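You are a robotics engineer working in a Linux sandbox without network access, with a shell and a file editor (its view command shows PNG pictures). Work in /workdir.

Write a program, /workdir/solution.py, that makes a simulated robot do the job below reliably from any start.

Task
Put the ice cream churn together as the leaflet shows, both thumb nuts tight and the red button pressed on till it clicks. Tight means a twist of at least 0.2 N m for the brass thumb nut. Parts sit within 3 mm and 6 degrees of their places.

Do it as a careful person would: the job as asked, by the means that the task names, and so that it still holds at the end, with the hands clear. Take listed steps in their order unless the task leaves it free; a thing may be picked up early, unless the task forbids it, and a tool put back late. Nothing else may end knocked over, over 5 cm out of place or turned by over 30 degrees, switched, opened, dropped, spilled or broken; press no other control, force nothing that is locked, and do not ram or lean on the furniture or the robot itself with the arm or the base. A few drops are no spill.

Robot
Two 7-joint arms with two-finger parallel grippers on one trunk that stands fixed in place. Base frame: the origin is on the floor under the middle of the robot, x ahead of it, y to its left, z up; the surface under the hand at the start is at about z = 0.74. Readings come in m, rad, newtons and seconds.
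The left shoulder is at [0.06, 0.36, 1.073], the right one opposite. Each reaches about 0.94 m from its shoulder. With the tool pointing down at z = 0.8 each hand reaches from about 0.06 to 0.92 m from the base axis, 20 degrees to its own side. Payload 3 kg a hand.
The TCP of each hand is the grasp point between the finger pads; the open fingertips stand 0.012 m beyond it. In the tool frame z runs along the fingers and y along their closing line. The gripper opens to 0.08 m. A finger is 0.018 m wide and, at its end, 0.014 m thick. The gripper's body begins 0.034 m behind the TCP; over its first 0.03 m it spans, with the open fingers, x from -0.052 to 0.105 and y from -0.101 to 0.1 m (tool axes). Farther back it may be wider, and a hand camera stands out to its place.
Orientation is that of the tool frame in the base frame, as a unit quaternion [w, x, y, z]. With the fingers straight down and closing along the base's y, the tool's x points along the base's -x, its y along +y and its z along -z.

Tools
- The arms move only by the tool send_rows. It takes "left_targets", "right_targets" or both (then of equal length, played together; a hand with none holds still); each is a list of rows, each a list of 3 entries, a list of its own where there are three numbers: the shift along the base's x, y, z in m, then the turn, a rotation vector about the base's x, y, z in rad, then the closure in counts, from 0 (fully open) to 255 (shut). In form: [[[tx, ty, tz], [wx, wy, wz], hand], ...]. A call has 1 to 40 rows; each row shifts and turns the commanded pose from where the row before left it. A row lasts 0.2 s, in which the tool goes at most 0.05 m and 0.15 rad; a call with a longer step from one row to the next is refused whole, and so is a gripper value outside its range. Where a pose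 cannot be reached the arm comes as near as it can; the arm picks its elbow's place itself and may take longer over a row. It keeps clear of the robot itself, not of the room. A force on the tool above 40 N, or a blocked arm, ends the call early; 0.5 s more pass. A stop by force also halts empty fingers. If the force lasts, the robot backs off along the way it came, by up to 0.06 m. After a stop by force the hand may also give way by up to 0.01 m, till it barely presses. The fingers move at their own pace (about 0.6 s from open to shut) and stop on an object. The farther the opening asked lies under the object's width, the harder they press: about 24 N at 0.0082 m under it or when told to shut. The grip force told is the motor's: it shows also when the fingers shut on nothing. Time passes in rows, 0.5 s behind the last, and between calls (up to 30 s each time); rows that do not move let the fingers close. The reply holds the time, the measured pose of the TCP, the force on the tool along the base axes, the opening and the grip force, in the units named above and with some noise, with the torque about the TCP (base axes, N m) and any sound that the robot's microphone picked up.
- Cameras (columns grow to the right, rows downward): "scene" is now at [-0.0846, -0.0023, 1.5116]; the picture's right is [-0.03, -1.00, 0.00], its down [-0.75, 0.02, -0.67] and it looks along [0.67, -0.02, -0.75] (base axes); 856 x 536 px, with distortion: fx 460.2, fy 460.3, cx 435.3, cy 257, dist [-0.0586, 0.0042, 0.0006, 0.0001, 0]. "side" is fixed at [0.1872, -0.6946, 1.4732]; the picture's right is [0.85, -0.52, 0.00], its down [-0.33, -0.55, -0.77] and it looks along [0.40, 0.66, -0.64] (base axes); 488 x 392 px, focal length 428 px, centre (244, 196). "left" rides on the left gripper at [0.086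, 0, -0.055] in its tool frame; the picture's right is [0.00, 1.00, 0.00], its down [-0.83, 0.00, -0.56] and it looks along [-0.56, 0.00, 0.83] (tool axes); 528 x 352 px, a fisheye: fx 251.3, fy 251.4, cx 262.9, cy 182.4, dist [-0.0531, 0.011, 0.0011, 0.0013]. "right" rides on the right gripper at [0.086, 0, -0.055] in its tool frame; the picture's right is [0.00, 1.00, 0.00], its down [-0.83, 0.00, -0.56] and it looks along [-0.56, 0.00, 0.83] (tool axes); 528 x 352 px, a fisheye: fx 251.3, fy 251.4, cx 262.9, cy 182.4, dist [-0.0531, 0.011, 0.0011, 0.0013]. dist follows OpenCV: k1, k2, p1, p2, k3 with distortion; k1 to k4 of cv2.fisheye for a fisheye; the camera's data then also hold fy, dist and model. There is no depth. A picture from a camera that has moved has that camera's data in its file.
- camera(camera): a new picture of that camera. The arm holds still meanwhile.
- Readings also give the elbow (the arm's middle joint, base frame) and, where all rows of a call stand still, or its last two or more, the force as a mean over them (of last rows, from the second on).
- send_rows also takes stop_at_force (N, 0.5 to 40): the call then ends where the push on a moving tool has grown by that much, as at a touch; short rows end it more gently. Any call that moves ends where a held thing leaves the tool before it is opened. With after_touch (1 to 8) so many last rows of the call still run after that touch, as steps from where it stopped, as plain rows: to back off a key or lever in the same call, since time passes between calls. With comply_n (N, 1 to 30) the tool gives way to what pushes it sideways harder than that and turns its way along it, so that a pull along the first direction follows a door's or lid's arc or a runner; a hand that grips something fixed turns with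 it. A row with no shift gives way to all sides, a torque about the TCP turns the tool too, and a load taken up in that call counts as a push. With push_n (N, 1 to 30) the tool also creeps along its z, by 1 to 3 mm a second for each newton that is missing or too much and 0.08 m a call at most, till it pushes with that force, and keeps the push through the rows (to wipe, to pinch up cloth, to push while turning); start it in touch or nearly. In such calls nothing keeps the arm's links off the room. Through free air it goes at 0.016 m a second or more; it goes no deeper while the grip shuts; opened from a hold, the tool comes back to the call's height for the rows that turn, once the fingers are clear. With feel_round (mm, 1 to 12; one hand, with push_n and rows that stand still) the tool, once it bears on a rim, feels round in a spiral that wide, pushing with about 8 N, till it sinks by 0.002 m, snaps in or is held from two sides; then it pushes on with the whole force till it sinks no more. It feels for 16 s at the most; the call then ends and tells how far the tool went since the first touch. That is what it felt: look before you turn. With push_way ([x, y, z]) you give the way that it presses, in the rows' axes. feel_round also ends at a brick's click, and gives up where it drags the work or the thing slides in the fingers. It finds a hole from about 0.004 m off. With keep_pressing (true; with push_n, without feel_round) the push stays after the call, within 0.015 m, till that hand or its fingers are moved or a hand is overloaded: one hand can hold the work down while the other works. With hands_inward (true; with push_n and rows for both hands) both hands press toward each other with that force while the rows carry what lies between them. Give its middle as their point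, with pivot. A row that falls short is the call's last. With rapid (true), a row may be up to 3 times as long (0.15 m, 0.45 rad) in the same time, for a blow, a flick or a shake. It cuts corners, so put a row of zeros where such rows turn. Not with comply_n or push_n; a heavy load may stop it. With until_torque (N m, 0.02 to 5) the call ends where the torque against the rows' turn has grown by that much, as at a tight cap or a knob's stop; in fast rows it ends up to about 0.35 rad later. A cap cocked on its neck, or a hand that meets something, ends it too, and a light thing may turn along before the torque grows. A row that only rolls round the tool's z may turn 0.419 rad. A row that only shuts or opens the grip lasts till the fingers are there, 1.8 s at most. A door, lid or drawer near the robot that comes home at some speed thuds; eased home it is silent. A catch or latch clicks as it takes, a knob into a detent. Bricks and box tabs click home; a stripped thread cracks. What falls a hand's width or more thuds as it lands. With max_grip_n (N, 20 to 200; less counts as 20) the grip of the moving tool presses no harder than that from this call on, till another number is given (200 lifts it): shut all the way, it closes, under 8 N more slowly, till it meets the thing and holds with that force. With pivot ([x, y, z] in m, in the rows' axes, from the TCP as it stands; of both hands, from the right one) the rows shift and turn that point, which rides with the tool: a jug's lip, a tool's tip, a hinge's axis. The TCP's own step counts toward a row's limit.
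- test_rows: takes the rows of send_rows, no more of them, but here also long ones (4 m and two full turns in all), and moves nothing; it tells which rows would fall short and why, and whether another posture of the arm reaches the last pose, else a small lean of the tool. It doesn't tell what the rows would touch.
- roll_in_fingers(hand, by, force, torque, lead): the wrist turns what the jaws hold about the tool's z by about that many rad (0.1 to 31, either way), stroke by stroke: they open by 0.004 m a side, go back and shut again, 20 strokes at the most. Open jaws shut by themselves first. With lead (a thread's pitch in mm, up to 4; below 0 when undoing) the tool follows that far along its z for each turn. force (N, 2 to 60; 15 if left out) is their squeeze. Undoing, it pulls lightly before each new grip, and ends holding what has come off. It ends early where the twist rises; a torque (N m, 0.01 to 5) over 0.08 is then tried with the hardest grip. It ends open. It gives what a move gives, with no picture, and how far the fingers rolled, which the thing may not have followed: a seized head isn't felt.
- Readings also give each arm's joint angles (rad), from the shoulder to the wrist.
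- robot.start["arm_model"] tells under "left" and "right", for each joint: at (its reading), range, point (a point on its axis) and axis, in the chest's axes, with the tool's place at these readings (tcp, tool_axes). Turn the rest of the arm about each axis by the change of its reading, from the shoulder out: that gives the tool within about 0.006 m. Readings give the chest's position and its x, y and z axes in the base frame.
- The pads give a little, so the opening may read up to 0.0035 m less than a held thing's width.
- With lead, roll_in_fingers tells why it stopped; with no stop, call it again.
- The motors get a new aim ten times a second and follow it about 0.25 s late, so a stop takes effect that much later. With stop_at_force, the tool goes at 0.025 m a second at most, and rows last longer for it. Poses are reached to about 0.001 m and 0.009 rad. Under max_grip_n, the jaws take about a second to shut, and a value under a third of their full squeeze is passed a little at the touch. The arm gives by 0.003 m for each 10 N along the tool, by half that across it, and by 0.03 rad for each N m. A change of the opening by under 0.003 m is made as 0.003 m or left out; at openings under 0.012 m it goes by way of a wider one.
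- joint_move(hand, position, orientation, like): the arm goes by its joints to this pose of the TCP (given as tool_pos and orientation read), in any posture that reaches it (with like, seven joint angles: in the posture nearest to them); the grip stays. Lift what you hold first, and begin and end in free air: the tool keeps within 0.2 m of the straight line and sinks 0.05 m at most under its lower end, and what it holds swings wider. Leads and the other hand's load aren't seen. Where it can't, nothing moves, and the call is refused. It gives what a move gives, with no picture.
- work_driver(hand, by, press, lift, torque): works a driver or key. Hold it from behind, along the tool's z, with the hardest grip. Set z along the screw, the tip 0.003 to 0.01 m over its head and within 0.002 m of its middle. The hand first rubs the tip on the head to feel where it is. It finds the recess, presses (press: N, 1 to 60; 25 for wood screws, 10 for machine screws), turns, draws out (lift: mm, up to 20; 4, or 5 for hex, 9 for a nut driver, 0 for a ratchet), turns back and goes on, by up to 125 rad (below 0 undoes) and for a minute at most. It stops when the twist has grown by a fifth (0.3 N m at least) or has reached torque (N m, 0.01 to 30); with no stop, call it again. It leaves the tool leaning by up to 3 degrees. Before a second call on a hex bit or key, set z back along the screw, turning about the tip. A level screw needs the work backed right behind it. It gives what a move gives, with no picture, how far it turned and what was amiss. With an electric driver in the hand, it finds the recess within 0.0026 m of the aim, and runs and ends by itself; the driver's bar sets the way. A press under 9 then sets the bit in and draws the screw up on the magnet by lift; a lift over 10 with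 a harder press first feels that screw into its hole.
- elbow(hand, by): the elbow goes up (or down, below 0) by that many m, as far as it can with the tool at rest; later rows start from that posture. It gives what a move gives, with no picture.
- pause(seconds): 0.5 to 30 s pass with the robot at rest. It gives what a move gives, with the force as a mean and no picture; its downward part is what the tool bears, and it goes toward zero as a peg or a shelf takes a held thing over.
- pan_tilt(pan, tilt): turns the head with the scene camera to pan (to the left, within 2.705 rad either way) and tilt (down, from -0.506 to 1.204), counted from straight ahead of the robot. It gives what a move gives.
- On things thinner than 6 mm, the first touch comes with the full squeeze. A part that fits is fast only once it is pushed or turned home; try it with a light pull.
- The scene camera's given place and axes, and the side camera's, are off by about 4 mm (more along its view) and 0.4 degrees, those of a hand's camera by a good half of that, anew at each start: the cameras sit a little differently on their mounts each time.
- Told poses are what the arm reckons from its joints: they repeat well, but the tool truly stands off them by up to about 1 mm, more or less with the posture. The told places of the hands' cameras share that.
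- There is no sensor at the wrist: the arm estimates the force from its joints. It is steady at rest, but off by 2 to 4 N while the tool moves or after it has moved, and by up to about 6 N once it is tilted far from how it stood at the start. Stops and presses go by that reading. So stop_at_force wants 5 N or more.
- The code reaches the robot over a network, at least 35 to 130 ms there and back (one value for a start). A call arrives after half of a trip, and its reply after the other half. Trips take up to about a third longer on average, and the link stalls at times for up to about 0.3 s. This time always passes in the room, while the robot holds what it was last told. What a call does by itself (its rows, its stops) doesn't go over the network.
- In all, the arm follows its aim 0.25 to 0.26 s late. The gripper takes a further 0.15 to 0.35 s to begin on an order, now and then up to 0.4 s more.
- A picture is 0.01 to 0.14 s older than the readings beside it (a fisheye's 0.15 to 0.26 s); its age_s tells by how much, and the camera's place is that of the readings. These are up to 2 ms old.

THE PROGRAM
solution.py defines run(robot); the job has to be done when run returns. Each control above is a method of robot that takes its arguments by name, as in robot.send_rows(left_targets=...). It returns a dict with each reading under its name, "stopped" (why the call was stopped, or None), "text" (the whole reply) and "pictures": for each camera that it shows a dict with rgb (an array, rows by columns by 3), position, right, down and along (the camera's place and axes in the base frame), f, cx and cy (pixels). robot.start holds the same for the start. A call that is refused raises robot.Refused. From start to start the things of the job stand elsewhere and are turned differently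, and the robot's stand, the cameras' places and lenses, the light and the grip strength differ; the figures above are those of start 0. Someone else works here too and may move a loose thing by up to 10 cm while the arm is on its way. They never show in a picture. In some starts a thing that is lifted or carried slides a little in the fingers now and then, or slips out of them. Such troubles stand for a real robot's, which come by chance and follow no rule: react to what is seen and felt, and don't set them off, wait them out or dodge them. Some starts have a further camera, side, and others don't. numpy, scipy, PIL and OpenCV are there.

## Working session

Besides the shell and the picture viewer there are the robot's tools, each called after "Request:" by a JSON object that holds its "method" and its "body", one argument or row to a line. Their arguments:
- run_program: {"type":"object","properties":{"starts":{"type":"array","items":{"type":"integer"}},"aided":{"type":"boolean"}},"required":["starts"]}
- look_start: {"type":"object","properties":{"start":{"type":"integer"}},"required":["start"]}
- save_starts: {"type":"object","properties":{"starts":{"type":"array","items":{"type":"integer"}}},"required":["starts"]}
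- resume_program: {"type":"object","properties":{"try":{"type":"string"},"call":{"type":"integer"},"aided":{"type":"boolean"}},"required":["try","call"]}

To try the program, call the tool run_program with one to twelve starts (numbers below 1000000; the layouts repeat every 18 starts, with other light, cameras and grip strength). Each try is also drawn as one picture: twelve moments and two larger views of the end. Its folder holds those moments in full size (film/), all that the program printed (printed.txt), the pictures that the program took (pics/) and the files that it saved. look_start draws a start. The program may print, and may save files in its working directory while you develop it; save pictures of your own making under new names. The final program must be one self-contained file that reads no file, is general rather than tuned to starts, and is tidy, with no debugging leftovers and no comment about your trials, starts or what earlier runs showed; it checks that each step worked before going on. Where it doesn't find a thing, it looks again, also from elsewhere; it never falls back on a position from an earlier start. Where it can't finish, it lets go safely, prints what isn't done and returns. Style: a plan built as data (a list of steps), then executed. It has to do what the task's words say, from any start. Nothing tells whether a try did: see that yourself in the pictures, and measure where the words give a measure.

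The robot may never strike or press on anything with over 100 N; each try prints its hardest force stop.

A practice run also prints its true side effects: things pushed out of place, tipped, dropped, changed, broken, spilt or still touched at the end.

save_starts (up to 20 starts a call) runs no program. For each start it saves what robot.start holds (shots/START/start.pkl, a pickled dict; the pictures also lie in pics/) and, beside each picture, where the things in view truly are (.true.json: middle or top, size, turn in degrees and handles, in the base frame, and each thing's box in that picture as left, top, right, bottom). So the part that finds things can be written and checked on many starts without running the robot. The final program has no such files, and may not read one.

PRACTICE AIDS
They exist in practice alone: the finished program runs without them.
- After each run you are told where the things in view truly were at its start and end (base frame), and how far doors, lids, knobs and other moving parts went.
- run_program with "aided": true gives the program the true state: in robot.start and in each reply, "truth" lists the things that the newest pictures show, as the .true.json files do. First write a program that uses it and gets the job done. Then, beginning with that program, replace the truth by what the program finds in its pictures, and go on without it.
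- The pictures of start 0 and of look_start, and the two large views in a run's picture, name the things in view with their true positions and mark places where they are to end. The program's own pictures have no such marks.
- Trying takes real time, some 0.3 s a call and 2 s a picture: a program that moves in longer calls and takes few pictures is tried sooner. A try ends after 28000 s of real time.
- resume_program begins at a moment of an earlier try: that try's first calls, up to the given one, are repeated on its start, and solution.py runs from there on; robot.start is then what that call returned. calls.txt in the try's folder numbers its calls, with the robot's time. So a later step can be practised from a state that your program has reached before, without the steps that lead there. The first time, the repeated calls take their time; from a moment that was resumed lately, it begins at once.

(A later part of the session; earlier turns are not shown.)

Request:
{"method": "run_program", "body": {
  "starts": [1,3,4,5,6,8,10,11],
  "aided": true
}}

```text
start 1: the program crashed; ended at 1261 s after 214 calls; force stops 0; side effects: none; picture: runs/024_start1/film.png
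truly, at the start (base frame, m): wooden churn pail middle [0.545, 0.104, 0.815], turned -73.0 degrees; churn can middle [0.546, 0.323, 0.784], turned -118.0 degrees; churn paddle middle [0.667, 0.309, 0.821], turned 4.0 degrees; blue can lid middle [0.573, 0.503, 0.754], turned 24.0 degrees; red churn bridge middle [0.695, -0.324, 0.753], turned -87.0 degrees; churn crank middle [0.702, 0.057, 0.762], turned -70.0 degrees; brass thumb nut middle [0.572, -0.164, 0.748], turned -10.0 degrees; brass thumb nut middle [0.773, -0.074, 0.748], turned -137.0 degrees; red crank button middle [0.862, -0.163, 0.748], turned 38.0 degrees; churn leaflet middle [0.935, 0.2, 0.873], turned -92.0 degrees
truly, at the end (base frame, m): wooden churn pail middle [0.545, 0.104, 0.815], turned -73.0 degrees; churn can middle [0.546, 0.323, 0.784], turned -118.0 degrees; churn paddle middle [0.704, 0.254, 0.778], turned 173.0 degrees; blue can lid middle [0.573, 0.503, 0.754], turned 24.0 degrees; red churn bridge middle [0.695, -0.324, 0.753], turned -87.0 degrees; churn crank middle [0.748, 0.05, 0.762], turned 21.0 degrees; brass thumb nut middle [0.599, -0.173, 0.748], turned 141.0 degrees; brass thumb nut middle [0.773, -0.074, 0.748], turned -137.0 degrees; red crank button middle [0.862, -0.163, 0.748], turned 38.0 degrees
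Traceback (most recent call last):
  File "solution.py", line 1733, in run
    _dump(_R); L('END cpu', _time.process_time())
    ~~~~~^^^^
  File "solution.py", line 1684, in _dump
    _pk.dump((s.n, plain(j), [plain(t) for t in j.things], [(plain(a), j.things.index(a.thing) if a.thing else None) for a in j.arms]), _states); _states.flush()
    ~~~~~~~~^^^^^^^^^^^^^^^^^^^^^^^^^^^^^^^^^^^^^^^^^^^^^^^^^^^^^^^^^^^^^^^^^^^^^^^^^^^^^^^^^^^^^^^^^^^^^^^^^^^^^^^^^^^^^^^^^^^^^^^^^^^^^^^^^^^^
AttributeError: Can't get local object 'run.<locals>.<lambda>'

start 3: the program crashed; ended at 936 s after 196 calls; force stops 0; side effects: none; picture: runs/024_start3/film.png
truly, at the start (base frame, m): wooden churn pail middle [0.69, 0.1, 0.815], turned -90.0 degrees; churn can middle [0.546, 0.522, 0.784], turned -152.0 degrees; churn paddle middle [0.692, 0.455, 0.821], turned 54.0 degrees; blue can lid middle [0.52, 0.175, 0.754], turned 105.0 degrees; red churn bridge middle [0.735, -0.109, 0.753], turned 23.0 degrees; churn crank middle [0.612, 0.302, 0.762], turned 86.0 degrees; brass thumb nut middle [0.817, 0.124, 0.748], turned 9.0 degrees; brass thumb nut middle [0.497, -0.217, 0.748], turned 109.0 degrees; red crank button middle [0.535, -0.123, 0.748], turned 52.0 degrees
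truly, at the end (base frame, m): wooden churn pail middle [0.63, 0.079, 0.815], turned -90.0 degrees; churn can middle [0.546, 0.522, 0.784], turned -152.0 degrees; churn paddle middle [0.692, 0.455, 0.821], turned 54.0 degrees; blue can lid middle [0.52, 0.175, 0.754], turned 105.0 degrees; red churn bridge middle [0.735, -0.109, 0.753], turned 23.0 degrees; churn crank middle [0.555, 0.331, 0.762], turned -152.0 degrees; brass thumb nut middle [0.817, 0.124, 0.748], turned 9.0 degrees; brass thumb nut middle [0.497, -0.217, 0.748], turned 109.0 degrees; red crank button middle [0.535, -0.123, 0.748], turned 52.0 degrees
Traceback (most recent call last):
  File "solution.py", line 1733, in run
    _dump(_R); L('END cpu', _time.process_time())
    ~~~~~^^^^
  File "solution.py", line 1684, in _dump
    _pk.dump((s.n, plain(j), [plain(t) for t in j.things], [(plain(a), j.things.index(a.thing) if a.thing else None) for a in j.arms]), _states); _states.flush()
    ~~~~~~~~^^^^^^^^^^^^^^^^^^^^^^^^^^^^^^^^^^^^^^^^^^^^^^^^^^^^^^^^^^^^^^^^^^^^^^^^^^^^^^^^^^^^^^^^^^^^^^^^^^^^^^^^^^^^^^^^^^^^^^^^^^^^^^^^^^^^
AttributeError: Can't get local object 'run.<locals>.<lambda>'

start 4: the program crashed; ended at 875 s after 193 calls; force stops 0; side effects: none; picture: runs/024_start4/film.png
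truly, at the start (base frame, m): wooden churn pail middle [0.767, 0.235, 0.815], turned -100.0 degrees; churn can middle [0.562, 0.249, 0.784], turned -30.0 degrees; churn paddle middle [0.517, 0.041, 0.821], turned 175.0 degrees; blue can lid middle [0.559, 0.409, 0.754], turned -143.0 degrees; red churn bridge middle [0.781, -0.339, 0.753], turned 66.0 degrees; churn crank middle [0.778, -0.059, 0.762], turned -18.0 degrees; brass thumb nut middle [0.652, -0.1, 0.748], turned -85.0 degrees; brass thumb nut middle [0.588, -0.168, 0.748], turned -116.0 degrees; red crank button middle [0.648, -0.162, 0.748], turned 4.0 degrees
truly, at the end (base frame, m): wooden churn pail middle [0.767, 0.235, 0.815], turned -100.0 degrees; churn can middle [0.562, 0.249, 0.784], turned -30.0 degrees; churn paddle middle [0.549, 0.052, 0.778], turned 131.0 degrees; blue can lid middle [0.559, 0.409, 0.754], turned -143.0 degrees; red churn bridge middle [0.781, -0.339, 0.753], turned 66.0 degrees; churn crank middle [0.726, -0.024, 0.762], turned -61.0 degrees; brass thumb nut middle [0.652, -0.1, 0.748], turned -85.0 degrees; brass thumb nut middle [0.566, -0.123, 0.748], turned 120.0 degrees; red crank button middle [0.648, -0.162, 0.748], turned 4.0 degrees
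Traceback (most recent call last):
  File "solution.py", line 1733, in run
    _dump(_R); L('END cpu', _time.process_time())
    ~~~~~^^^^
  File "solution.py", line 1684, in _dump
    _pk.dump((s.n, plain(j), [plain(t) for t in j.things], [(plain(a), j.things.index(a.thing) if a.thing else None) for a in j.arms]), _states); _states.flush()
    ~~~~~~~~^^^^^^^^^^^^^^^^^^^^^^^^^^^^^^^^^^^^^^^^^^^^^^^^^^^^^^^^^^^^^^^^^^^^^^^^^^^^^^^^^^^^^^^^^^^^^^^^^^^^^^^^^^^^^^^^^^^^^^^^^^^^^^^^^^^^
AttributeError: Can't get local object 'run.<locals>.<lambda>'

start 5: the program ran to its end; ended at 515 s after 86 calls; force stops 0; side effects: none; picture: runs/024_start5/film.png
truly, at the start (base frame, m): wooden churn pail middle [0.73, -0.133, 0.815], turned 166.0 degrees; churn can middle [0.75, 0.32, 0.784], turned 53.0 degrees; churn paddle middle [0.712, 0.13, 0.821], turned 65.0 degrees; blue can lid middle [0.539, 0.245, 0.754], turned 172.0 degrees; red churn bridge middle [0.742, -0.4, 0.753], turned -115.0 degrees; churn crank middle [0.549, -0.127, 0.762], turned -103.0 degrees; brass thumb nut middle [0.57, 0.117, 0.748], turned -98.0 degrees; brass thumb nut middle [0.523, -0.255, 0.748], turned 45.0 degrees; red crank button middle [0.565, -0.003, 0.748], turned -84.0 degrees
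truly, at the end (base frame, m): wooden churn pail middle [0.712, -0.133, 0.815], turned 166.0 degrees; churn can middle [0.75, 0.32, 0.784], turned 53.0 degrees; churn paddle middle [0.712, 0.13, 0.821], turned 65.0 degrees; blue can lid middle [0.539, 0.245, 0.754], turned 172.0 degrees; red churn bridge middle [0.742, -0.4, 0.753], turned -115.0 degrees; churn crank middle [0.523, -0.177, 0.752], turned 117.0 degrees; brass thumb nut middle [0.57, 0.117, 0.748], turned -98.0 degrees; brass thumb nut middle [0.523, -0.255, 0.748], turned 45.0 degrees; red crank button middle [0.565, -0.003, 0.748], turned -84.0 degrees; toffee pot middle [0.585, 0.79, 0.753], turned -104.0 degrees; mint pot middle [0.685, 0.79, 0.753], turned -69.0 degrees; sprinkles pot middle [0.56, 0.875, 0.753], turned -82.0 degrees; nut pot middle [0.655, 0.875, 0.753], turned -87.0 degrees; brownie middle [0.755, 0.87, 0.752], turned -96.0 degrees; pink box inner wall middle [0.66, 0.964, 0.741], turned to 0.0 degrees (shut 90.0, open 0.0)
truly, parts that move: pink box inner wall turns from 90 (shut) to 0 (open) degrees: 0 at the start, 0 to 0 on the way, 0 at the end

start 6: the program crashed; ended at 1276 s after 266 calls; force stops 0; side effects: none; picture: runs/024_start6/film.png
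truly, at the start (base frame, m): wooden churn pail middle [0.665, 0.132, 0.815], turned 90.0 degrees; churn can middle [0.673, 0.334, 0.784], turned -14.0 degrees; churn paddle middle [0.82, 0.281, 0.821], turned -1.0 degrees; blue can lid middle [0.687, 0.537, 0.754], turned -128.0 degrees; red churn bridge middle [0.77, -0.06, 0.753], turned -1.0 degrees; churn crank middle [0.564, -0.172, 0.762], turned -86.0 degrees; brass thumb nut middle [0.76, -0.144, 0.748], turned -108.0 degrees; brass thumb nut middle [0.53, 0.032, 0.748], turned -137.0 degrees; red crank button middle [0.589, -0.281, 0.748], turned 169.0 degrees
truly, at the end (base frame, m): wooden churn pail middle [0.665, 0.132, 0.815], turned 90.0 degrees; churn can middle [0.673, 0.334, 0.784], turned -14.0 degrees; churn paddle middle [0.551, -0.076, 0.821], turned 86.0 degrees; blue can lid middle [0.687, 0.537, 0.754], turned -128.0 degrees; red churn bridge middle [0.77, -0.06, 0.753], turned -1.0 degrees; churn crank middle [0.577, -0.172, 0.752], turned -55.0 degrees; brass thumb nut middle [0.76, -0.144, 0.748], turned -108.0 degrees; brass thumb nut middle [0.544, 0.02, 0.754], turned 74.0 degrees; red crank button middle [0.589, -0.281, 0.748], turned 169.0 degrees
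Traceback (most recent call last):
  File "solution.py", line 1733, in run
    _dump(_R); L('END cpu', _time.process_time())
    ~~~~~^^^^
  File "solution.py", line 1684, in _dump
    _pk.dump((s.n, plain(j), [plain(t) for t in j.things], [(plain(a), j.things.index(a.thing) if a.thing else None) for a in j.arms]), _states); _states.flush()
    ~~~~~~~~^^^^^^^^^^^^^^^^^^^^^^^^^^^^^^^^^^^^^^^^^^^^^^^^^^^^^^^^^^^^^^^^^^^^^^^^^^^^^^^^^^^^^^^^^^^^^^^^^^^^^^^^^^^^^^^^^^^^^^^^^^^^^^^^^^^^
AttributeError: Can't get local object 'run.<locals>.<lambda>'

start 8: the program crashed; ended at 570 s after 205 calls; force stops 1, the hardest at 40 N; side effects: none; picture: runs/024_start8/film.png
truly, at the start (base frame, m): wooden churn pail middle [0.71, 0.098, 0.815], turned 88.0 degrees; churn can middle [0.489, 0.428, 0.784], turned 107.0 degrees; churn paddle middle [0.737, 0.272, 0.821], turned 98.0 degrees; blue can lid middle [0.731, 0.469, 0.754], turned -39.0 degrees; red churn bridge middle [0.715, -0.213, 0.753], turned 50.0 degrees; churn crank middle [0.573, -0.165, 0.762], turned 105.0 degrees; brass thumb nut middle [0.507, -0.312, 0.748], turned -74.0 degrees; brass thumb nut middle [0.454, 0.083, 0.748], turned -140.0 degrees; red crank button middle [0.541, -0.016, 0.748], turned 131.0 degrees; churn leaflet middle [0.944, 0.088, 0.873], turned -88.0 degrees
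truly, at the end (base frame, m): wooden churn pail middle [0.71, 0.098, 0.815], turned 88.0 degrees; churn can middle [0.489, 0.428, 0.784], turned 107.0 degrees; churn paddle middle [0.675, 0.35, 0.821], turned -37.0 degrees; blue can lid middle [0.731, 0.469, 0.754], turned -39.0 degrees; red churn bridge middle [0.715, -0.213, 0.753], turned 50.0 degrees; churn crank middle [0.584, -0.117, 0.762], turned -50.0 degrees; brass thumb nut middle [0.507, -0.312, 0.748], turned -74.0 degrees; brass thumb nut middle [0.476, 0.071, 0.754], turned 175.0 degrees; red crank button middle [0.541, -0.016, 0.748], turned 131.0 degrees
Traceback (most recent call last):
  File "solution.py", line 1733, in run
    _dump(_R); L('END cpu', _time.process_time())
    ~~~~~^^^^
  File "solution.py", line 1684, in _dump
    _pk.dump((s.n, plain(j), [plain(t) for t in j.things], [(plain(a), j.things.index(a.thing) if a.thing else None) for a in j.arms]), _states); _states.flush()
    ~~~~~~~~^^^^^^^^^^^^^^^^^^^^^^^^^^^^^^^^^^^^^^^^^^^^^^^^^^^^^^^^^^^^^^^^^^^^^^^^^^^^^^^^^^^^^^^^^^^^^^^^^^^^^^^^^^^^^^^^^^^^^^^^^^^^^^^^^^^^
AttributeError: Can't get local object 'run.<locals>.<lambda>'

start 10: the program crashed; ended at 1090 s after 176 calls; force stops 0; side effects: none; picture: runs/024_start10/film.png
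truly, at the start (base frame, m): wooden churn pail middle [0.661, 0.165, 0.815], turned -101.0 degrees; churn can middle [0.48, 0.099, 0.784], turned -117.0 degrees; churn paddle middle [0.739, 0.405, 0.821], turned 134.0 degrees; blue can lid middle [0.562, 0.446, 0.754], turned 78.0 degrees; red churn bridge middle [0.713, -0.129, 0.753], turned -83.0 degrees; churn crank middle [0.542, 0.334, 0.762], turned -172.0 degrees; brass thumb nut middle [0.792, -0.11, 0.748], turned -159.0 degrees; brass thumb nut middle [0.588, -0.026, 0.748], turned 131.0 degrees; red crank button middle [0.564, -0.151, 0.748], turned 49.0 degrees
truly, at the end (base frame, m): wooden churn pail middle [0.661, 0.165, 0.815], turned -101.0 degrees; churn can middle [0.486, 0.099, 0.784], turned -118.0 degrees; churn paddle middle [0.724, 0.403, 0.778], turned -164.0 degrees; blue can lid middle [0.562, 0.446, 0.754], turned 78.0 degrees; red churn bridge middle [0.713, -0.129, 0.753], turned -83.0 degrees; churn crank middle [0.733, 0.305, 0.752], turned -158.0 degrees; brass thumb nut middle [0.62, -0.124, 0.754], turned -115.0 degrees; brass thumb nut middle [0.588, -0.026, 0.748], turned 131.0 degrees; red crank button middle [0.564, -0.151, 0.748], turned 49.0 degrees
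Traceback (most recent call last):
  File "solution.py", line 1733, in run
    _dump(_R); L('END cpu', _time.process_time())
    ~~~~~^^^^
  File "solution.py", line 1684, in _dump
    _pk.dump((s.n, plain(j), [plain(t) for t in j.things], [(plain(a), j.things.index(a.thing) if a.thing else None) for a in j.arms]), _states); _states.flush()
    ~~~~~~~~^^^^^^^^^^^^^^^^^^^^^^^^^^^^^^^^^^^^^^^^^^^^^^^^^^^^^^^^^^^^^^^^^^^^^^^^^^^^^^^^^^^^^^^^^^^^^^^^^^^^^^^^^^^^^^^^^^^^^^^^^^^^^^^^^^^^
AttributeError: Can't get local object 'run.<locals>.<lambda>'

start 11: the program crashed; ended at 1845 s after 250 calls; force stops 0; side effects: none; picture: runs/024_start11/film.png
truly, at the start (base frame, m): wooden churn pail middle [0.526, 0.059, 0.815], turned -88.0 degrees; churn can middle [0.425, 0.28, 0.784], turned -164.0 degrees; churn paddle middle [0.622, 0.305, 0.821], turned 8.0 degrees; blue can lid middle [0.536, 0.5, 0.754], turned -121.0 degrees; red churn bridge middle [0.632, -0.253, 0.753], turned 14.0 degrees; churn crank middle [0.408, -0.151, 0.762], turned -8.0 degrees; brass thumb nut middle [0.652, 0.005, 0.748], turned -57.0 degrees; brass thumb nut middle [0.56, -0.117, 0.748], turned -178.0 degrees; red crank button middle [0.353, -0.05, 0.748], turned -39.0 degrees
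truly, at the end (base frame, m): wooden churn pail middle [0.526, 0.059, 0.815], turned -88.0 degrees; churn can middle [0.425, 0.28, 0.784], turned -164.0 degrees; churn paddle middle [0.626, 0.302, 0.778], turned -37.0 degrees; blue can lid middle [0.536, 0.5, 0.754], turned -121.0 degrees; red churn bridge middle [0.632, -0.253, 0.753], turned 14.0 degrees; churn crank middle [0.405, -0.15, 0.752], turned -112.0 degrees; brass thumb nut middle [0.652, 0.005, 0.748], turned -57.0 degrees; brass thumb nut middle [0.548, -0.175, 0.754], turned -86.0 degrees; red crank button middle [0.353, -0.05, 0.748], turned -39.0 degrees; churn leaflet middle [0.852, 0.096, 0.873], turned -85.0 degrees
Traceback (most recent call last):
  File "solution.py", line 1733, in run
    _dump(_R); L('END cpu', _time.process_time())
    ~~~~~^^^^
  File "solution.py", line 1684, in _dump
    _pk.dump((s.n, plain(j), [plain(t) for t in j.things], [(plain(a), j.things.index(a.thing) if a.thing else None) for a in j.arms]), _states); _states.flush()
    ~~~~~~~~^^^^^^^^^^^^^^^^^^^^^^^^^^^^^^^^^^^^^^^^^^^^^^^^^^^^^^^^^^^^^^^^^^^^^^^^^^^^^^^^^^^^^^^^^^^^^^^^^^^^^^^^^^^^^^^^^^^^^^^^^^^^^^^^^^^^
AttributeError: Can't get local object 'run.<locals>.<lambda>'
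```

```bash
cd /workdir; python3 dev/fl.py 024
```

```text
1: prelude no way@8; 
   crank true (702,57) z0..44 t0 seen -@12; is not where it was@21; set@43; OK; 
   paddle true (704,254) z0..77 t90 seen (644,192) t106@87; is not where it was x5@89; set x2@188; 
   nut true (599,-173) z0..16 t180 seen (599,-172) t178@214; !! AttributeError: Can't get local object 'run.<locals>.<lambda>'@214
3: set@37; 
   crank true (601,301) z-5..29 t86 seen -@44; is not where it was x4@59; is not in the fingers@127; prelude the left arm did not get there (out of reach) x3@136; the left arm did not get there (out of reach) x5@174; prelude the left arm did not get there (out of reach) x3@184; prelude no way@188; prelude the left arm did not get there (out of reach)@190; prelude no way@190; prelude the left arm did not get there (out of reach)@192; prelude no way@192; prelude the left arm did not get there (out of reach)@194; the left arm did not get there (out of reach)@196; !! AttributeError: Can't get local object 'run.<locals>.<lambda>'@196
4: set@22; 
   crank true (772,-79) z-5..29 t86 seen (788,-47) t87@29; set@45; OK; 
   paddle true (549,52) z0..77 t90 seen -@92; is not where it was x5@107; set x2@166; 
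   nut true (566,-123) z0..16 t180 seen (566,-124) t179@193; !! AttributeError: Can't get local object 'run.<locals>.<lambda>'@193
5: set@37; 
   crank true (523,-177) z-5..29 t86 seen (553,-192) t88@44; is not where it was x3@51; !! KeyError: 'yaw'@86
6: set@23; 
   crank true (577,-172) z-5..29 t86 seen (541,-162) t87@30; is not where it was x5@37; set@131; 
   paddle true (802,203) z-26..83 t90 seen (798,121) t90@138; is not in the fingers x2@151; set x2@187; OK; prelude no way@260; 
   nut true (544,20) z-5..32 t90 seen (550,18) t90@266; !! AttributeError: Can't get local object 'run.<locals>.<lambda>'@266
8: set@22; 
   crank true (579,-157) z-5..29 t86 seen (609,-178) t88@29; set@46; the left arm did not get there (stopped in row 2 (left hand)@56; is not where it was@61; set@81; OK; 
   paddle true (749,326) z-26..83 t90 seen (814,276) t90@127; set@144; OK; prelude does not lie as it did@192; prelude is not where it was@196; prelude no way@201; 
   nut true (476,71) z-6..33 t90 seen (476,77) t90@205; !! AttributeError: Can't get local object 'run.<locals>.<lambda>'@205
10: prelude the left arm did not get there (out of reach)@22; GAVE UP the left arm did not get there (stopped in row 7 (le@23; prelude has moved@29; set x2@33; 
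   paddle true (724,403) z0..77 t90 seen (748,318) t99@57; is not where it was x3@59; is nowhere to be seen@141; is not where it was@148; prelude does not lie as it did@152; set@167; prelude no way@172; 
   nut true (620,-124) z-2..29 t90 seen (628,-127) t90@176; !! AttributeError: Can't get local object 'run.<locals>.<lambda>'@176
11: set@24; 
   crank true (405,-150) z-5..29 t86 seen (394,-114) t87@33; is not where it was x5@38; set@125; 
   paddle true (626,302) z0..77 t90 seen (573,234) t107@132; is not where it was x5@134; set@241; prelude no way@246; 
   nut true (548,-175) z-3..30 t90 seen (556,-173) t90@250; !! AttributeError: Can't get local object 'run.<locals>.<lambda>'@250
```

```bash
cd /workdir && wc -l src/*.py && ls dev
```

```text
  198 src/a_geometry.py
   80 src/b_parts.py
   74 src/b_parts2.py
  241 src/c_vision.py
  252 src/d_arm.py
  425 src/e_bench.py
  329 src/f_job.py
 1599 total
P20.pkl
aim.py
base.py
build.sh
crop.py
debug.py
ed.py
fake.py
fl.py
hue.py
jq.py
lg.py
lib.py
m_all.py
m_pail.py
m_par.py
mont.py
ov.py
sl.py
sm.py
st.py
t_det.py
t_hold.py
t_lie.py
t_scene.py
tile.py
tr.py
tw.py
vis0.py
x_elbow.py
x_fall.py
x_nut.py
x_rep.py
x_views.py
zo.py
```

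```bash
cd /workdir && cat src/f_job.py
```

```text
# ---------------------------------------------------------------- the job

THREAD_LEAD = 1.0 * MM / (2 * np.pi)  # per radian
TIGHT = 0.2         # N m
NUT_SQUEEZE = 28.0  # N; with it the fingers slip on a tight nut before the whole pail turns along
PRESS = 28.0        # N
STROKE = 2.2        # how far the wrist is wound to either side (rad)
SEARCH = sorted(itertools.product(0.85 * np.arange(-4, 5), repeat=2),  # mm in the tool's axes; the camera
                key=lambda spot: np.hypot(spot[0], 2.2 * spot[1]))     # tells y far better than x


@dataclass
class Step:
    part: str
    onto: str            # the part that guides it
    seat: tuple          # where it ends, in the pail's frame (mm)
    entry: float         # the height at which it begins to engage (mm)
    rest: float          # the height down to which the fingers bring it (mm)
    turns: tuple = ANY_TURN  # its possible turns in the pail's frame (degrees)
    spins: tuple = None  # the grasps that suit, if not all
    gap: float = 12      # by how much the fingers open to let it go (mm)
    wiggle: float = 0    # the turn to try where it does not go on at once (degrees)
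    tries: int = 24      # how often it is offered before it is taken anew
    sag: float = 0       # how far it tips under its own weight once it is on (degrees)
    fasten: object = None
    thing: Thing = None  # the part that this step has put on
    turned: float = 0    # how far that has been screwed down (rad)

    def seats(self, pail):
        return [pail @ pose(np.r_[self.seat[:2], self.rest] * MM, rot(z=np.radians(turn))) for turn in self.turns]

    def holds(self, seat):
        """Whether a part at this pose in the pail's frame sits in its place, fastened or not."""
        highest = self.rest if self.fasten else self.seat[2]
        return apart(seat, np.array(self.seat) * MM) < 4.5 * MM and tilt_of(seat) < np.radians(4 + self.sag) and \
            self.seat[2] - 4 < seat[2, 3] / MM < highest + 4


class Job(Bench):
    # -- getting a part into a hand that reaches its seat

    def get_ready(self):
        """Finds everything, and measures the pail from near by."""
        self.find([self.pail, *self.parts])
        self.inspect(self.pail)
        self.make_room()

    def openings(self):
        """For each loose part near the pail, the ways to take it if the pail were not there; the hardest first."""
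        frame = self.pail.frame
        self.place(self.pail, None)
        ways = {part: list(self.takings(part, part.handles(), 8 * MM)) for part in self.loose()
                if apart(part.middle, frame) < 0.4 and part.kind.shape.height_in(part.frame) < 0.01}
        self.place(self.pail, frame)
        return {part: ways[part] for part in sorted(ways, key=lambda part: len(ways[part])) if ways[part]}

    def workable(self, frame, openings, spare):
        """Whether, with the pail at this pose, the hands would reach all of it and the parts around it."""
        if not all(self.in_reach(frame @ pose((x * MM, 0, 0)), spare) for x in (STUD_X, -STUD_X, 0)):
            return False
        points = apply(frame, CHURN)
        return all(any(self.awkwardness(arm, part.frame @ grasp.frame, grasp.gape, points, spare / 2) < np.inf
                       for arm, grasp in takings) for part, takings in openings.items())

    def make_room(self):
        """Slides the pail by an ear, but only where that is needed and helps, and no farther than it takes."""
        def effort(move):
            hands = self.in_reach(shifted(start, move * (1, 1, 0)), 0.024)
            return np.linalg.norm(move * (1, 1, 0.1)) - 0.03 * len(hands)

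        def room(frame):
            return min(obstacles.query(apply(frame, PAIL.cloud[::5]), distance_upper_bound=FAR)[0].min(), 0.012)

        pail, start, openings = self.pail, self.pail.frame, self.openings()
        if self.workable(start, openings, 0.012):
            return
        obstacles = cKDTree(self.cloud(pail))
        least = room(start) - MM
        moves = np.mgrid[-0.24:0.05:0.02, -0.26:0.27:0.02, -0.9:0.91:0.45].reshape(3, -1).T
        for move in sorted(moves, key=effort):
            path = [pose(start[:3, 3] + (x, y, 0), rot(z=turn) @ start[:3, :3])
                    for x, y, turn in np.linspace(move / 12, move, 12)]
            if not (self.on_table(path[-1][:2, 3]) and all(room(frame) >= least for frame in path)
                    and self.workable(path[-1], openings, 0.024)):
                continue
            transfer = self.first_reachable(
                pail, self.transfers(pail, start, path[-1:], self.takings(pail, pail.kind.grasps()), margin=5 * MM))
            if transfer:
                arm = transfer.arm
                self.take(pail, arm, transfer.grasp)
                try:
                    arm.follow([at_height(frame @ transfer.grasp.frame, arm.aim[2, 3]) for frame in path], 0.01)
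                finally:
                    if arm.thing:
                        self.let_go(arm)
                return self.inspect(pail)

    def direct(self, step, thing, start):
        takings = itertools.product(self.arms, thing.kind.grasps(spins=step.spins, grips=1))
        return self.transfers(thing, start, step.seats(self.pail.frame), takings, step.gap * MM, 0.3 * MM)

    def bring_nearer(self, step, thing):
        """Sets a part down where a hand that reaches its seat can take it. Tells whether there was a way."""
        seat = step.seats(self.pail.frame)[0]
        return self.relay(thing, list(self.takings(thing, thing.handles())), seat[:3, 3],
                          self.in_reach(seat, 0.008), lambda start: self.direct(step, thing, start))

    def fetch(self, step):
        """Takes the step's part; gives the arm and the part's goal in the pail's frame."""
        loose = [thing for thing in self.named(step.part) if thing.seat is None]
        self.find([self.pail, *loose])
        seat = step.seats(self.pail.frame)[0][:3, 3]
        opposite = 2 * self.pail.frame[:3, 3] - seat
        thing = min(loose, key=lambda t: apart(t.frame, seat) - apart(t.frame, opposite))
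        for _ in range(5):
            if thing.fallen:
                self.inspect(thing)
            transfer = self.first_reachable(thing, self.direct(step, thing, thing.frame))
            if transfer:
                self.take(thing, transfer.arm, transfer.grasp)
                return transfer.arm, inv(self.pail.frame) @ transfer.goal
            if not (self.upend(thing) if thing.toppled else self.bring_nearer(step, thing)):
                break
        self.inspect(thing)
        self.make_room()
        raise Mishap(f"no hand can bring the {thing.name} to the pail")

    # -- putting it on

    def check_churn(self, view, guide):
        """Measures the pail and the part on it that guides the next one; gives by how much the pail has moved."""
        moved = self.refine(view, self.pail)
        self.place(self.pail, PAIL.grounded(self.measure(view, self.pail, slack_of((2, 2, 0.3), (0, 0, 2)))[0]))
        if guide is not self.pail:
            frame, quality = self.measure(view, guide, slack_of((1.5, 1.5, 0.1), (0, 0, 3)))
            if quality > 0.45:
                self.place(guide, frame)
        return moved

    def tool_for(self, step, arm, goal, height):
        """The pose of the tool that holds the part upright at a height (mm), in line with its guide."""
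        guide = self.named(step.onto)[0]
        if guide is not self.pail:
            keyed = wrap(yaw_of(guide.seat), guide.kind.period) if step.wiggle else 0
            goal = pose(guide.seat[:3, 3], rot(z=keyed)) @ goal
        return self.pail.frame @ at_height(goal, height * MM) @ inv(arm.hold)

    def sight(self, arm, guide):
        """Measures the part in the fingers and the churn in one picture; tells whether the pail is where it was."""
        view = arm.look()
        if not self.check_hold(arm, view):
            raise Mishap(f"the {arm.thing.name} hangs loosely in the fingers")
        return self.check_churn(view, guide) < 4 * MM

    def insert(self, step, arm, goal):
        """Lowers the part to its place. Where it bears too soon, it is lifted a little and offered a bit aside."""
        offers = [pose((x * MM, y * MM, 0)) for x, y in SEARCH]
        for k, turn in enumerate((1, -1, 2, -2, 4, -4) if step.wiggle else ()):
            offers.insert(5 + 3 * k, pose(rotation=rot(z=np.radians(turn * step.wiggle))))
        level, queue, found = step.entry, offers[:step.tries], np.eye(4)
        while queue:
            offer = found @ queue.pop(0)
            home, over = (self.tool_for(step, arm, goal, height) @ offer for height in (step.rest, level + 2.5))
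            if arm.clearance(home, arm.width, self.cloud(arm.thing)) <= 0:
                raise Mishap(f"the {step.part} has slid too far in the fingers")
            arm.settle(over, lever=arm.thing.kind.shape.radius * bool(step.wiggle))
            lands = step.rest == step.seat[2] or step.fasten
            left = (arm.lower(home[2, 3] - 2 * MM * bool(lands)) - home[2, 3]) / MM
            if left < 2.5:
                return
            if step.rest + left < level - 3:
                level, queue, found = step.rest + left, offers[:step.tries], offer
            arm.follow([shifted(arm.aim, 4 * MM * UP)])
            if not self.sight(arm, self.pail):
                raise Mishap("the pail has moved")
        raise Mishap(f"the {step.part} does not go on")

    def put_on(self, step):
        arm, goal = self.fetch(step)
        self.sounds.clear()
        thing, guide, high = arm.thing, self.named(step.onto)[0], max(step.entry + 16, 160)
        for _ in range(3):
            self.travel(arm, self.tool_for(step, arm, goal, high))
            if self.sight(arm, guide):
                break
        arm.follow([self.tool_for(step, arm, goal, height) for height in (high, step.entry + 10)], 0.015)
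        self.sight(arm, guide)
        self.insert(step, arm, goal)
        self.let_go(arm, step.gap * MM)
        seat = at_height(upright(inv(self.pail.frame) @ thing.frame), (step.rest if step.fasten else step.seat[2]) * MM)
        step.thing, thing.seat = thing, seat @ pose(rotation=rot(y=np.radians(step.sag)))
        self.place(thing, self.pail.frame @ thing.seat)
        arm.follow([backed_off(arm.aim)], 0.015)

    def confirm(self, step):
        """Checks that the step's part sits in its place, if need be from another side. Gives the arm over it."""
        thing = step.thing
        for turn in (0, 1.6):
            arm, view = self.look_at(thing.frame[:3, 3], max(step.entry, 150) * MM + 0.035, turn)
            self.check_churn(view, self.pail)
            frame, quality = self.measure(view, thing, slack_of((1.5, 1.5, 1.5), (0.5, 0.5, 10)))
            if quality > 0.5 and step.holds(inv(self.pail.frame) @ frame):
                self.place(thing, self.measure(view, thing, slack_of((1.5, 1.5, 0), (0, 0, 10)))[0])
                return arm
        raise Astray(thing, "does not sit in its place")

    # -- fastening

    def screw_down(self, step, arm):
        """Runs a nut down its stud in long strokes, then nudges it on till the wrist has felt it tight many times."""
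        nut, grasp = step.thing, step.thing.kind.grasps()[0]
        thread, felt = (step.rest - step.seat[2]) * MM / THREAD_LEAD, 0
        arm.width = grasp.width
        arm.open(arm.width + step.gap * MM)
        while felt < 6:
            left = thread - step.turned
            if left < -10:
                step.turned = thread
                raise Mishap("the nut does not get tight")
            self.place(nut, at_height(nut.frame, TABLE_Z + step.seat[2] * MM + max(left, 0) * THREAD_LEAD))
            stroke = np.clip(left - 0.6, 0.15 if felt else 0.2, 2 * STROKE)
            place = apply(nut.frame, grasp.frame[:3, 3])
            if arm.wound - stroke < -STROKE - 0.1 or arm.tool[2, 3] > place[2] + 0.01:
                arm.roll(STROKE - arm.wound, 0.4)
                arm.settle(pose(place, arm.aim[:3, :3]), 0.7 * MM, 0)
            arm.shut(NUT_SQUEEZE)
            if not arm.grips():
                arm.open(arm.width + step.gap * MM)
                raise Astray(nut, "is not on its stud")
            turn, stopped = arm.roll(-stroke, np.clip(stroke / 5, 0.04, 0.28), THREAD_LEAD * (left > 0),
                                     until_torque=1.5 * TIGHT)
            step.turned -= turn
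            self.place(nut, nut.frame @ pose(rotation=rot(z=turn)))
            loaded = arm.read("torque")[2]
            arm.open(arm.width + step.gap * MM)
            felt = felt + bool(stopped or loaded - arm.read("torque")[2] >= TIGHT) if -turn < 0.3 else 0
        arm.follow([backed_off(arm.aim)], 0.015)

    def click_on(self, step, arm):
        """Presses the button home with the shut fingertips."""
        top = apply(step.thing.frame, (0, 0, BUTTON.corners[:, 2].max() + FINGERTIP))
        arm.shut()
        arm.settle(pose(top + 5 * MM * UP, arm.aim[:3, :3]), lever=0)
        arm.lower(top[2] - 0.018, PRESS, MM)
        arm.follow([backed_off(arm.aim)], 0.015)
        if not any("click" in sound or "snap" in sound for sound in self.sounds):
            raise Mishap("the button has not clicked")

    # -- one step of the plan

    def do(self, step):
        if step.thing is None:
            self.put_on(step)
        self.find([self.pail])
        arm = self.confirm(step)
        if step.fasten:
            step.fasten(self, step, arm)
            self.confirm(step)

    def trace(self, step, thing):
        """Finds out where a part has got to: into its place after all, onto the table or onto the churn."""
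        near = np.append(thing.middle[:2], TABLE_Z)
        step.thing = thing.frame = thing.seat = None
        thing.fallen = True
        _, view = self.look_at(near, 0.28)
        if apart(near, self.pail.frame) < 0.15:
            self.refine(view, self.pail)
            for height in (step.seat[2], step.rest, step.entry):
                seat = at_height(step.seats(self.pail.frame)[0], TABLE_Z + height * MM)
                if self.spot(view, thing, seat[:3, 3], 0.04, rests=[(seat, thing.kind.period)]):
                    if step.holds(inv(self.pail.frame) @ thing.frame):
                        step.thing, thing.seat = thing, inv(self.pail.frame) @ thing.frame
                    return
        step.turned = 0
        self.spot(view, thing, near, 0.25)

    def recover(self, step, mishap):
        for arm in self.arms:
            if arm.thing:
                self.put_back(arm)
        if isinstance(mishap, Astray) and mishap.thing is not self.pail:
            self.trace(step, mishap.thing)

    def attempt(self, step, tries=12):
        """Does a step, recovering from what goes wrong on the way. Tells whether it is done."""
        last = None
        for _ in range(tries):
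            try:
                self.recover(step, last)
                if not self.riders(self.pail):
                    self.get_ready()
                self.do(step)
                return True
            except (Mishap, self.robot.Refused) as mishap:
                print(f"{step.part}: {mishap}")
                last = mishap
        return False

    def withdraw(self):
        """Puts down what is still held and takes the hands clear."""
        for arm in sorted(self.arms, key=lambda arm: arm.thing is None):
            try:
                if arm.thing:
                    self.put_back(arm)
                self.park(arm)
            except (Mishap, self.robot.Refused) as mishap:
                print(mishap)


def make_plan():
    nut = dict(part="nut", onto="pail", entry=150, rest=140, gap=10, fasten=Job.screw_down)
    return [
        Step("can", "pail", (0, 0, 12), entry=24, rest=12, gap=6, tries=3),
        Step("paddle", "can", (0, 0, 16), entry=100, rest=16, turns=(0, 90, 180, 270), gap=20, tries=5),
        Step("lid", "paddle", (0, 0, 93.5), entry=179, rest=124),
        Step("bridge", "pail", (0, 0, 126), entry=179, rest=126, turns=(0, 180), spins=(90, 270), wiggle=0.6),
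        Step(seat=(STUD_X, 0, 134), **nut),
        Step(seat=(-STUD_X, 0, 134), **nut),
        Step("crank", "paddle", (0, 0, 152), entry=179, rest=152, turns=(90, 270), spins=(0,), wiggle=5, sag=4.5),
        Step("button", "paddle", (0, 0, 171), entry=179, rest=172, fasten=Job.click_on),
    ]


def run(robot):
    job, plan = Job(robot), make_plan()
    undone = list(itertools.dropwhile(job.attempt, plan))
    job.withdraw()
    print("Not done: " + ", ".join(step.part for step in undone) if undone else "The churn is put together.")
```

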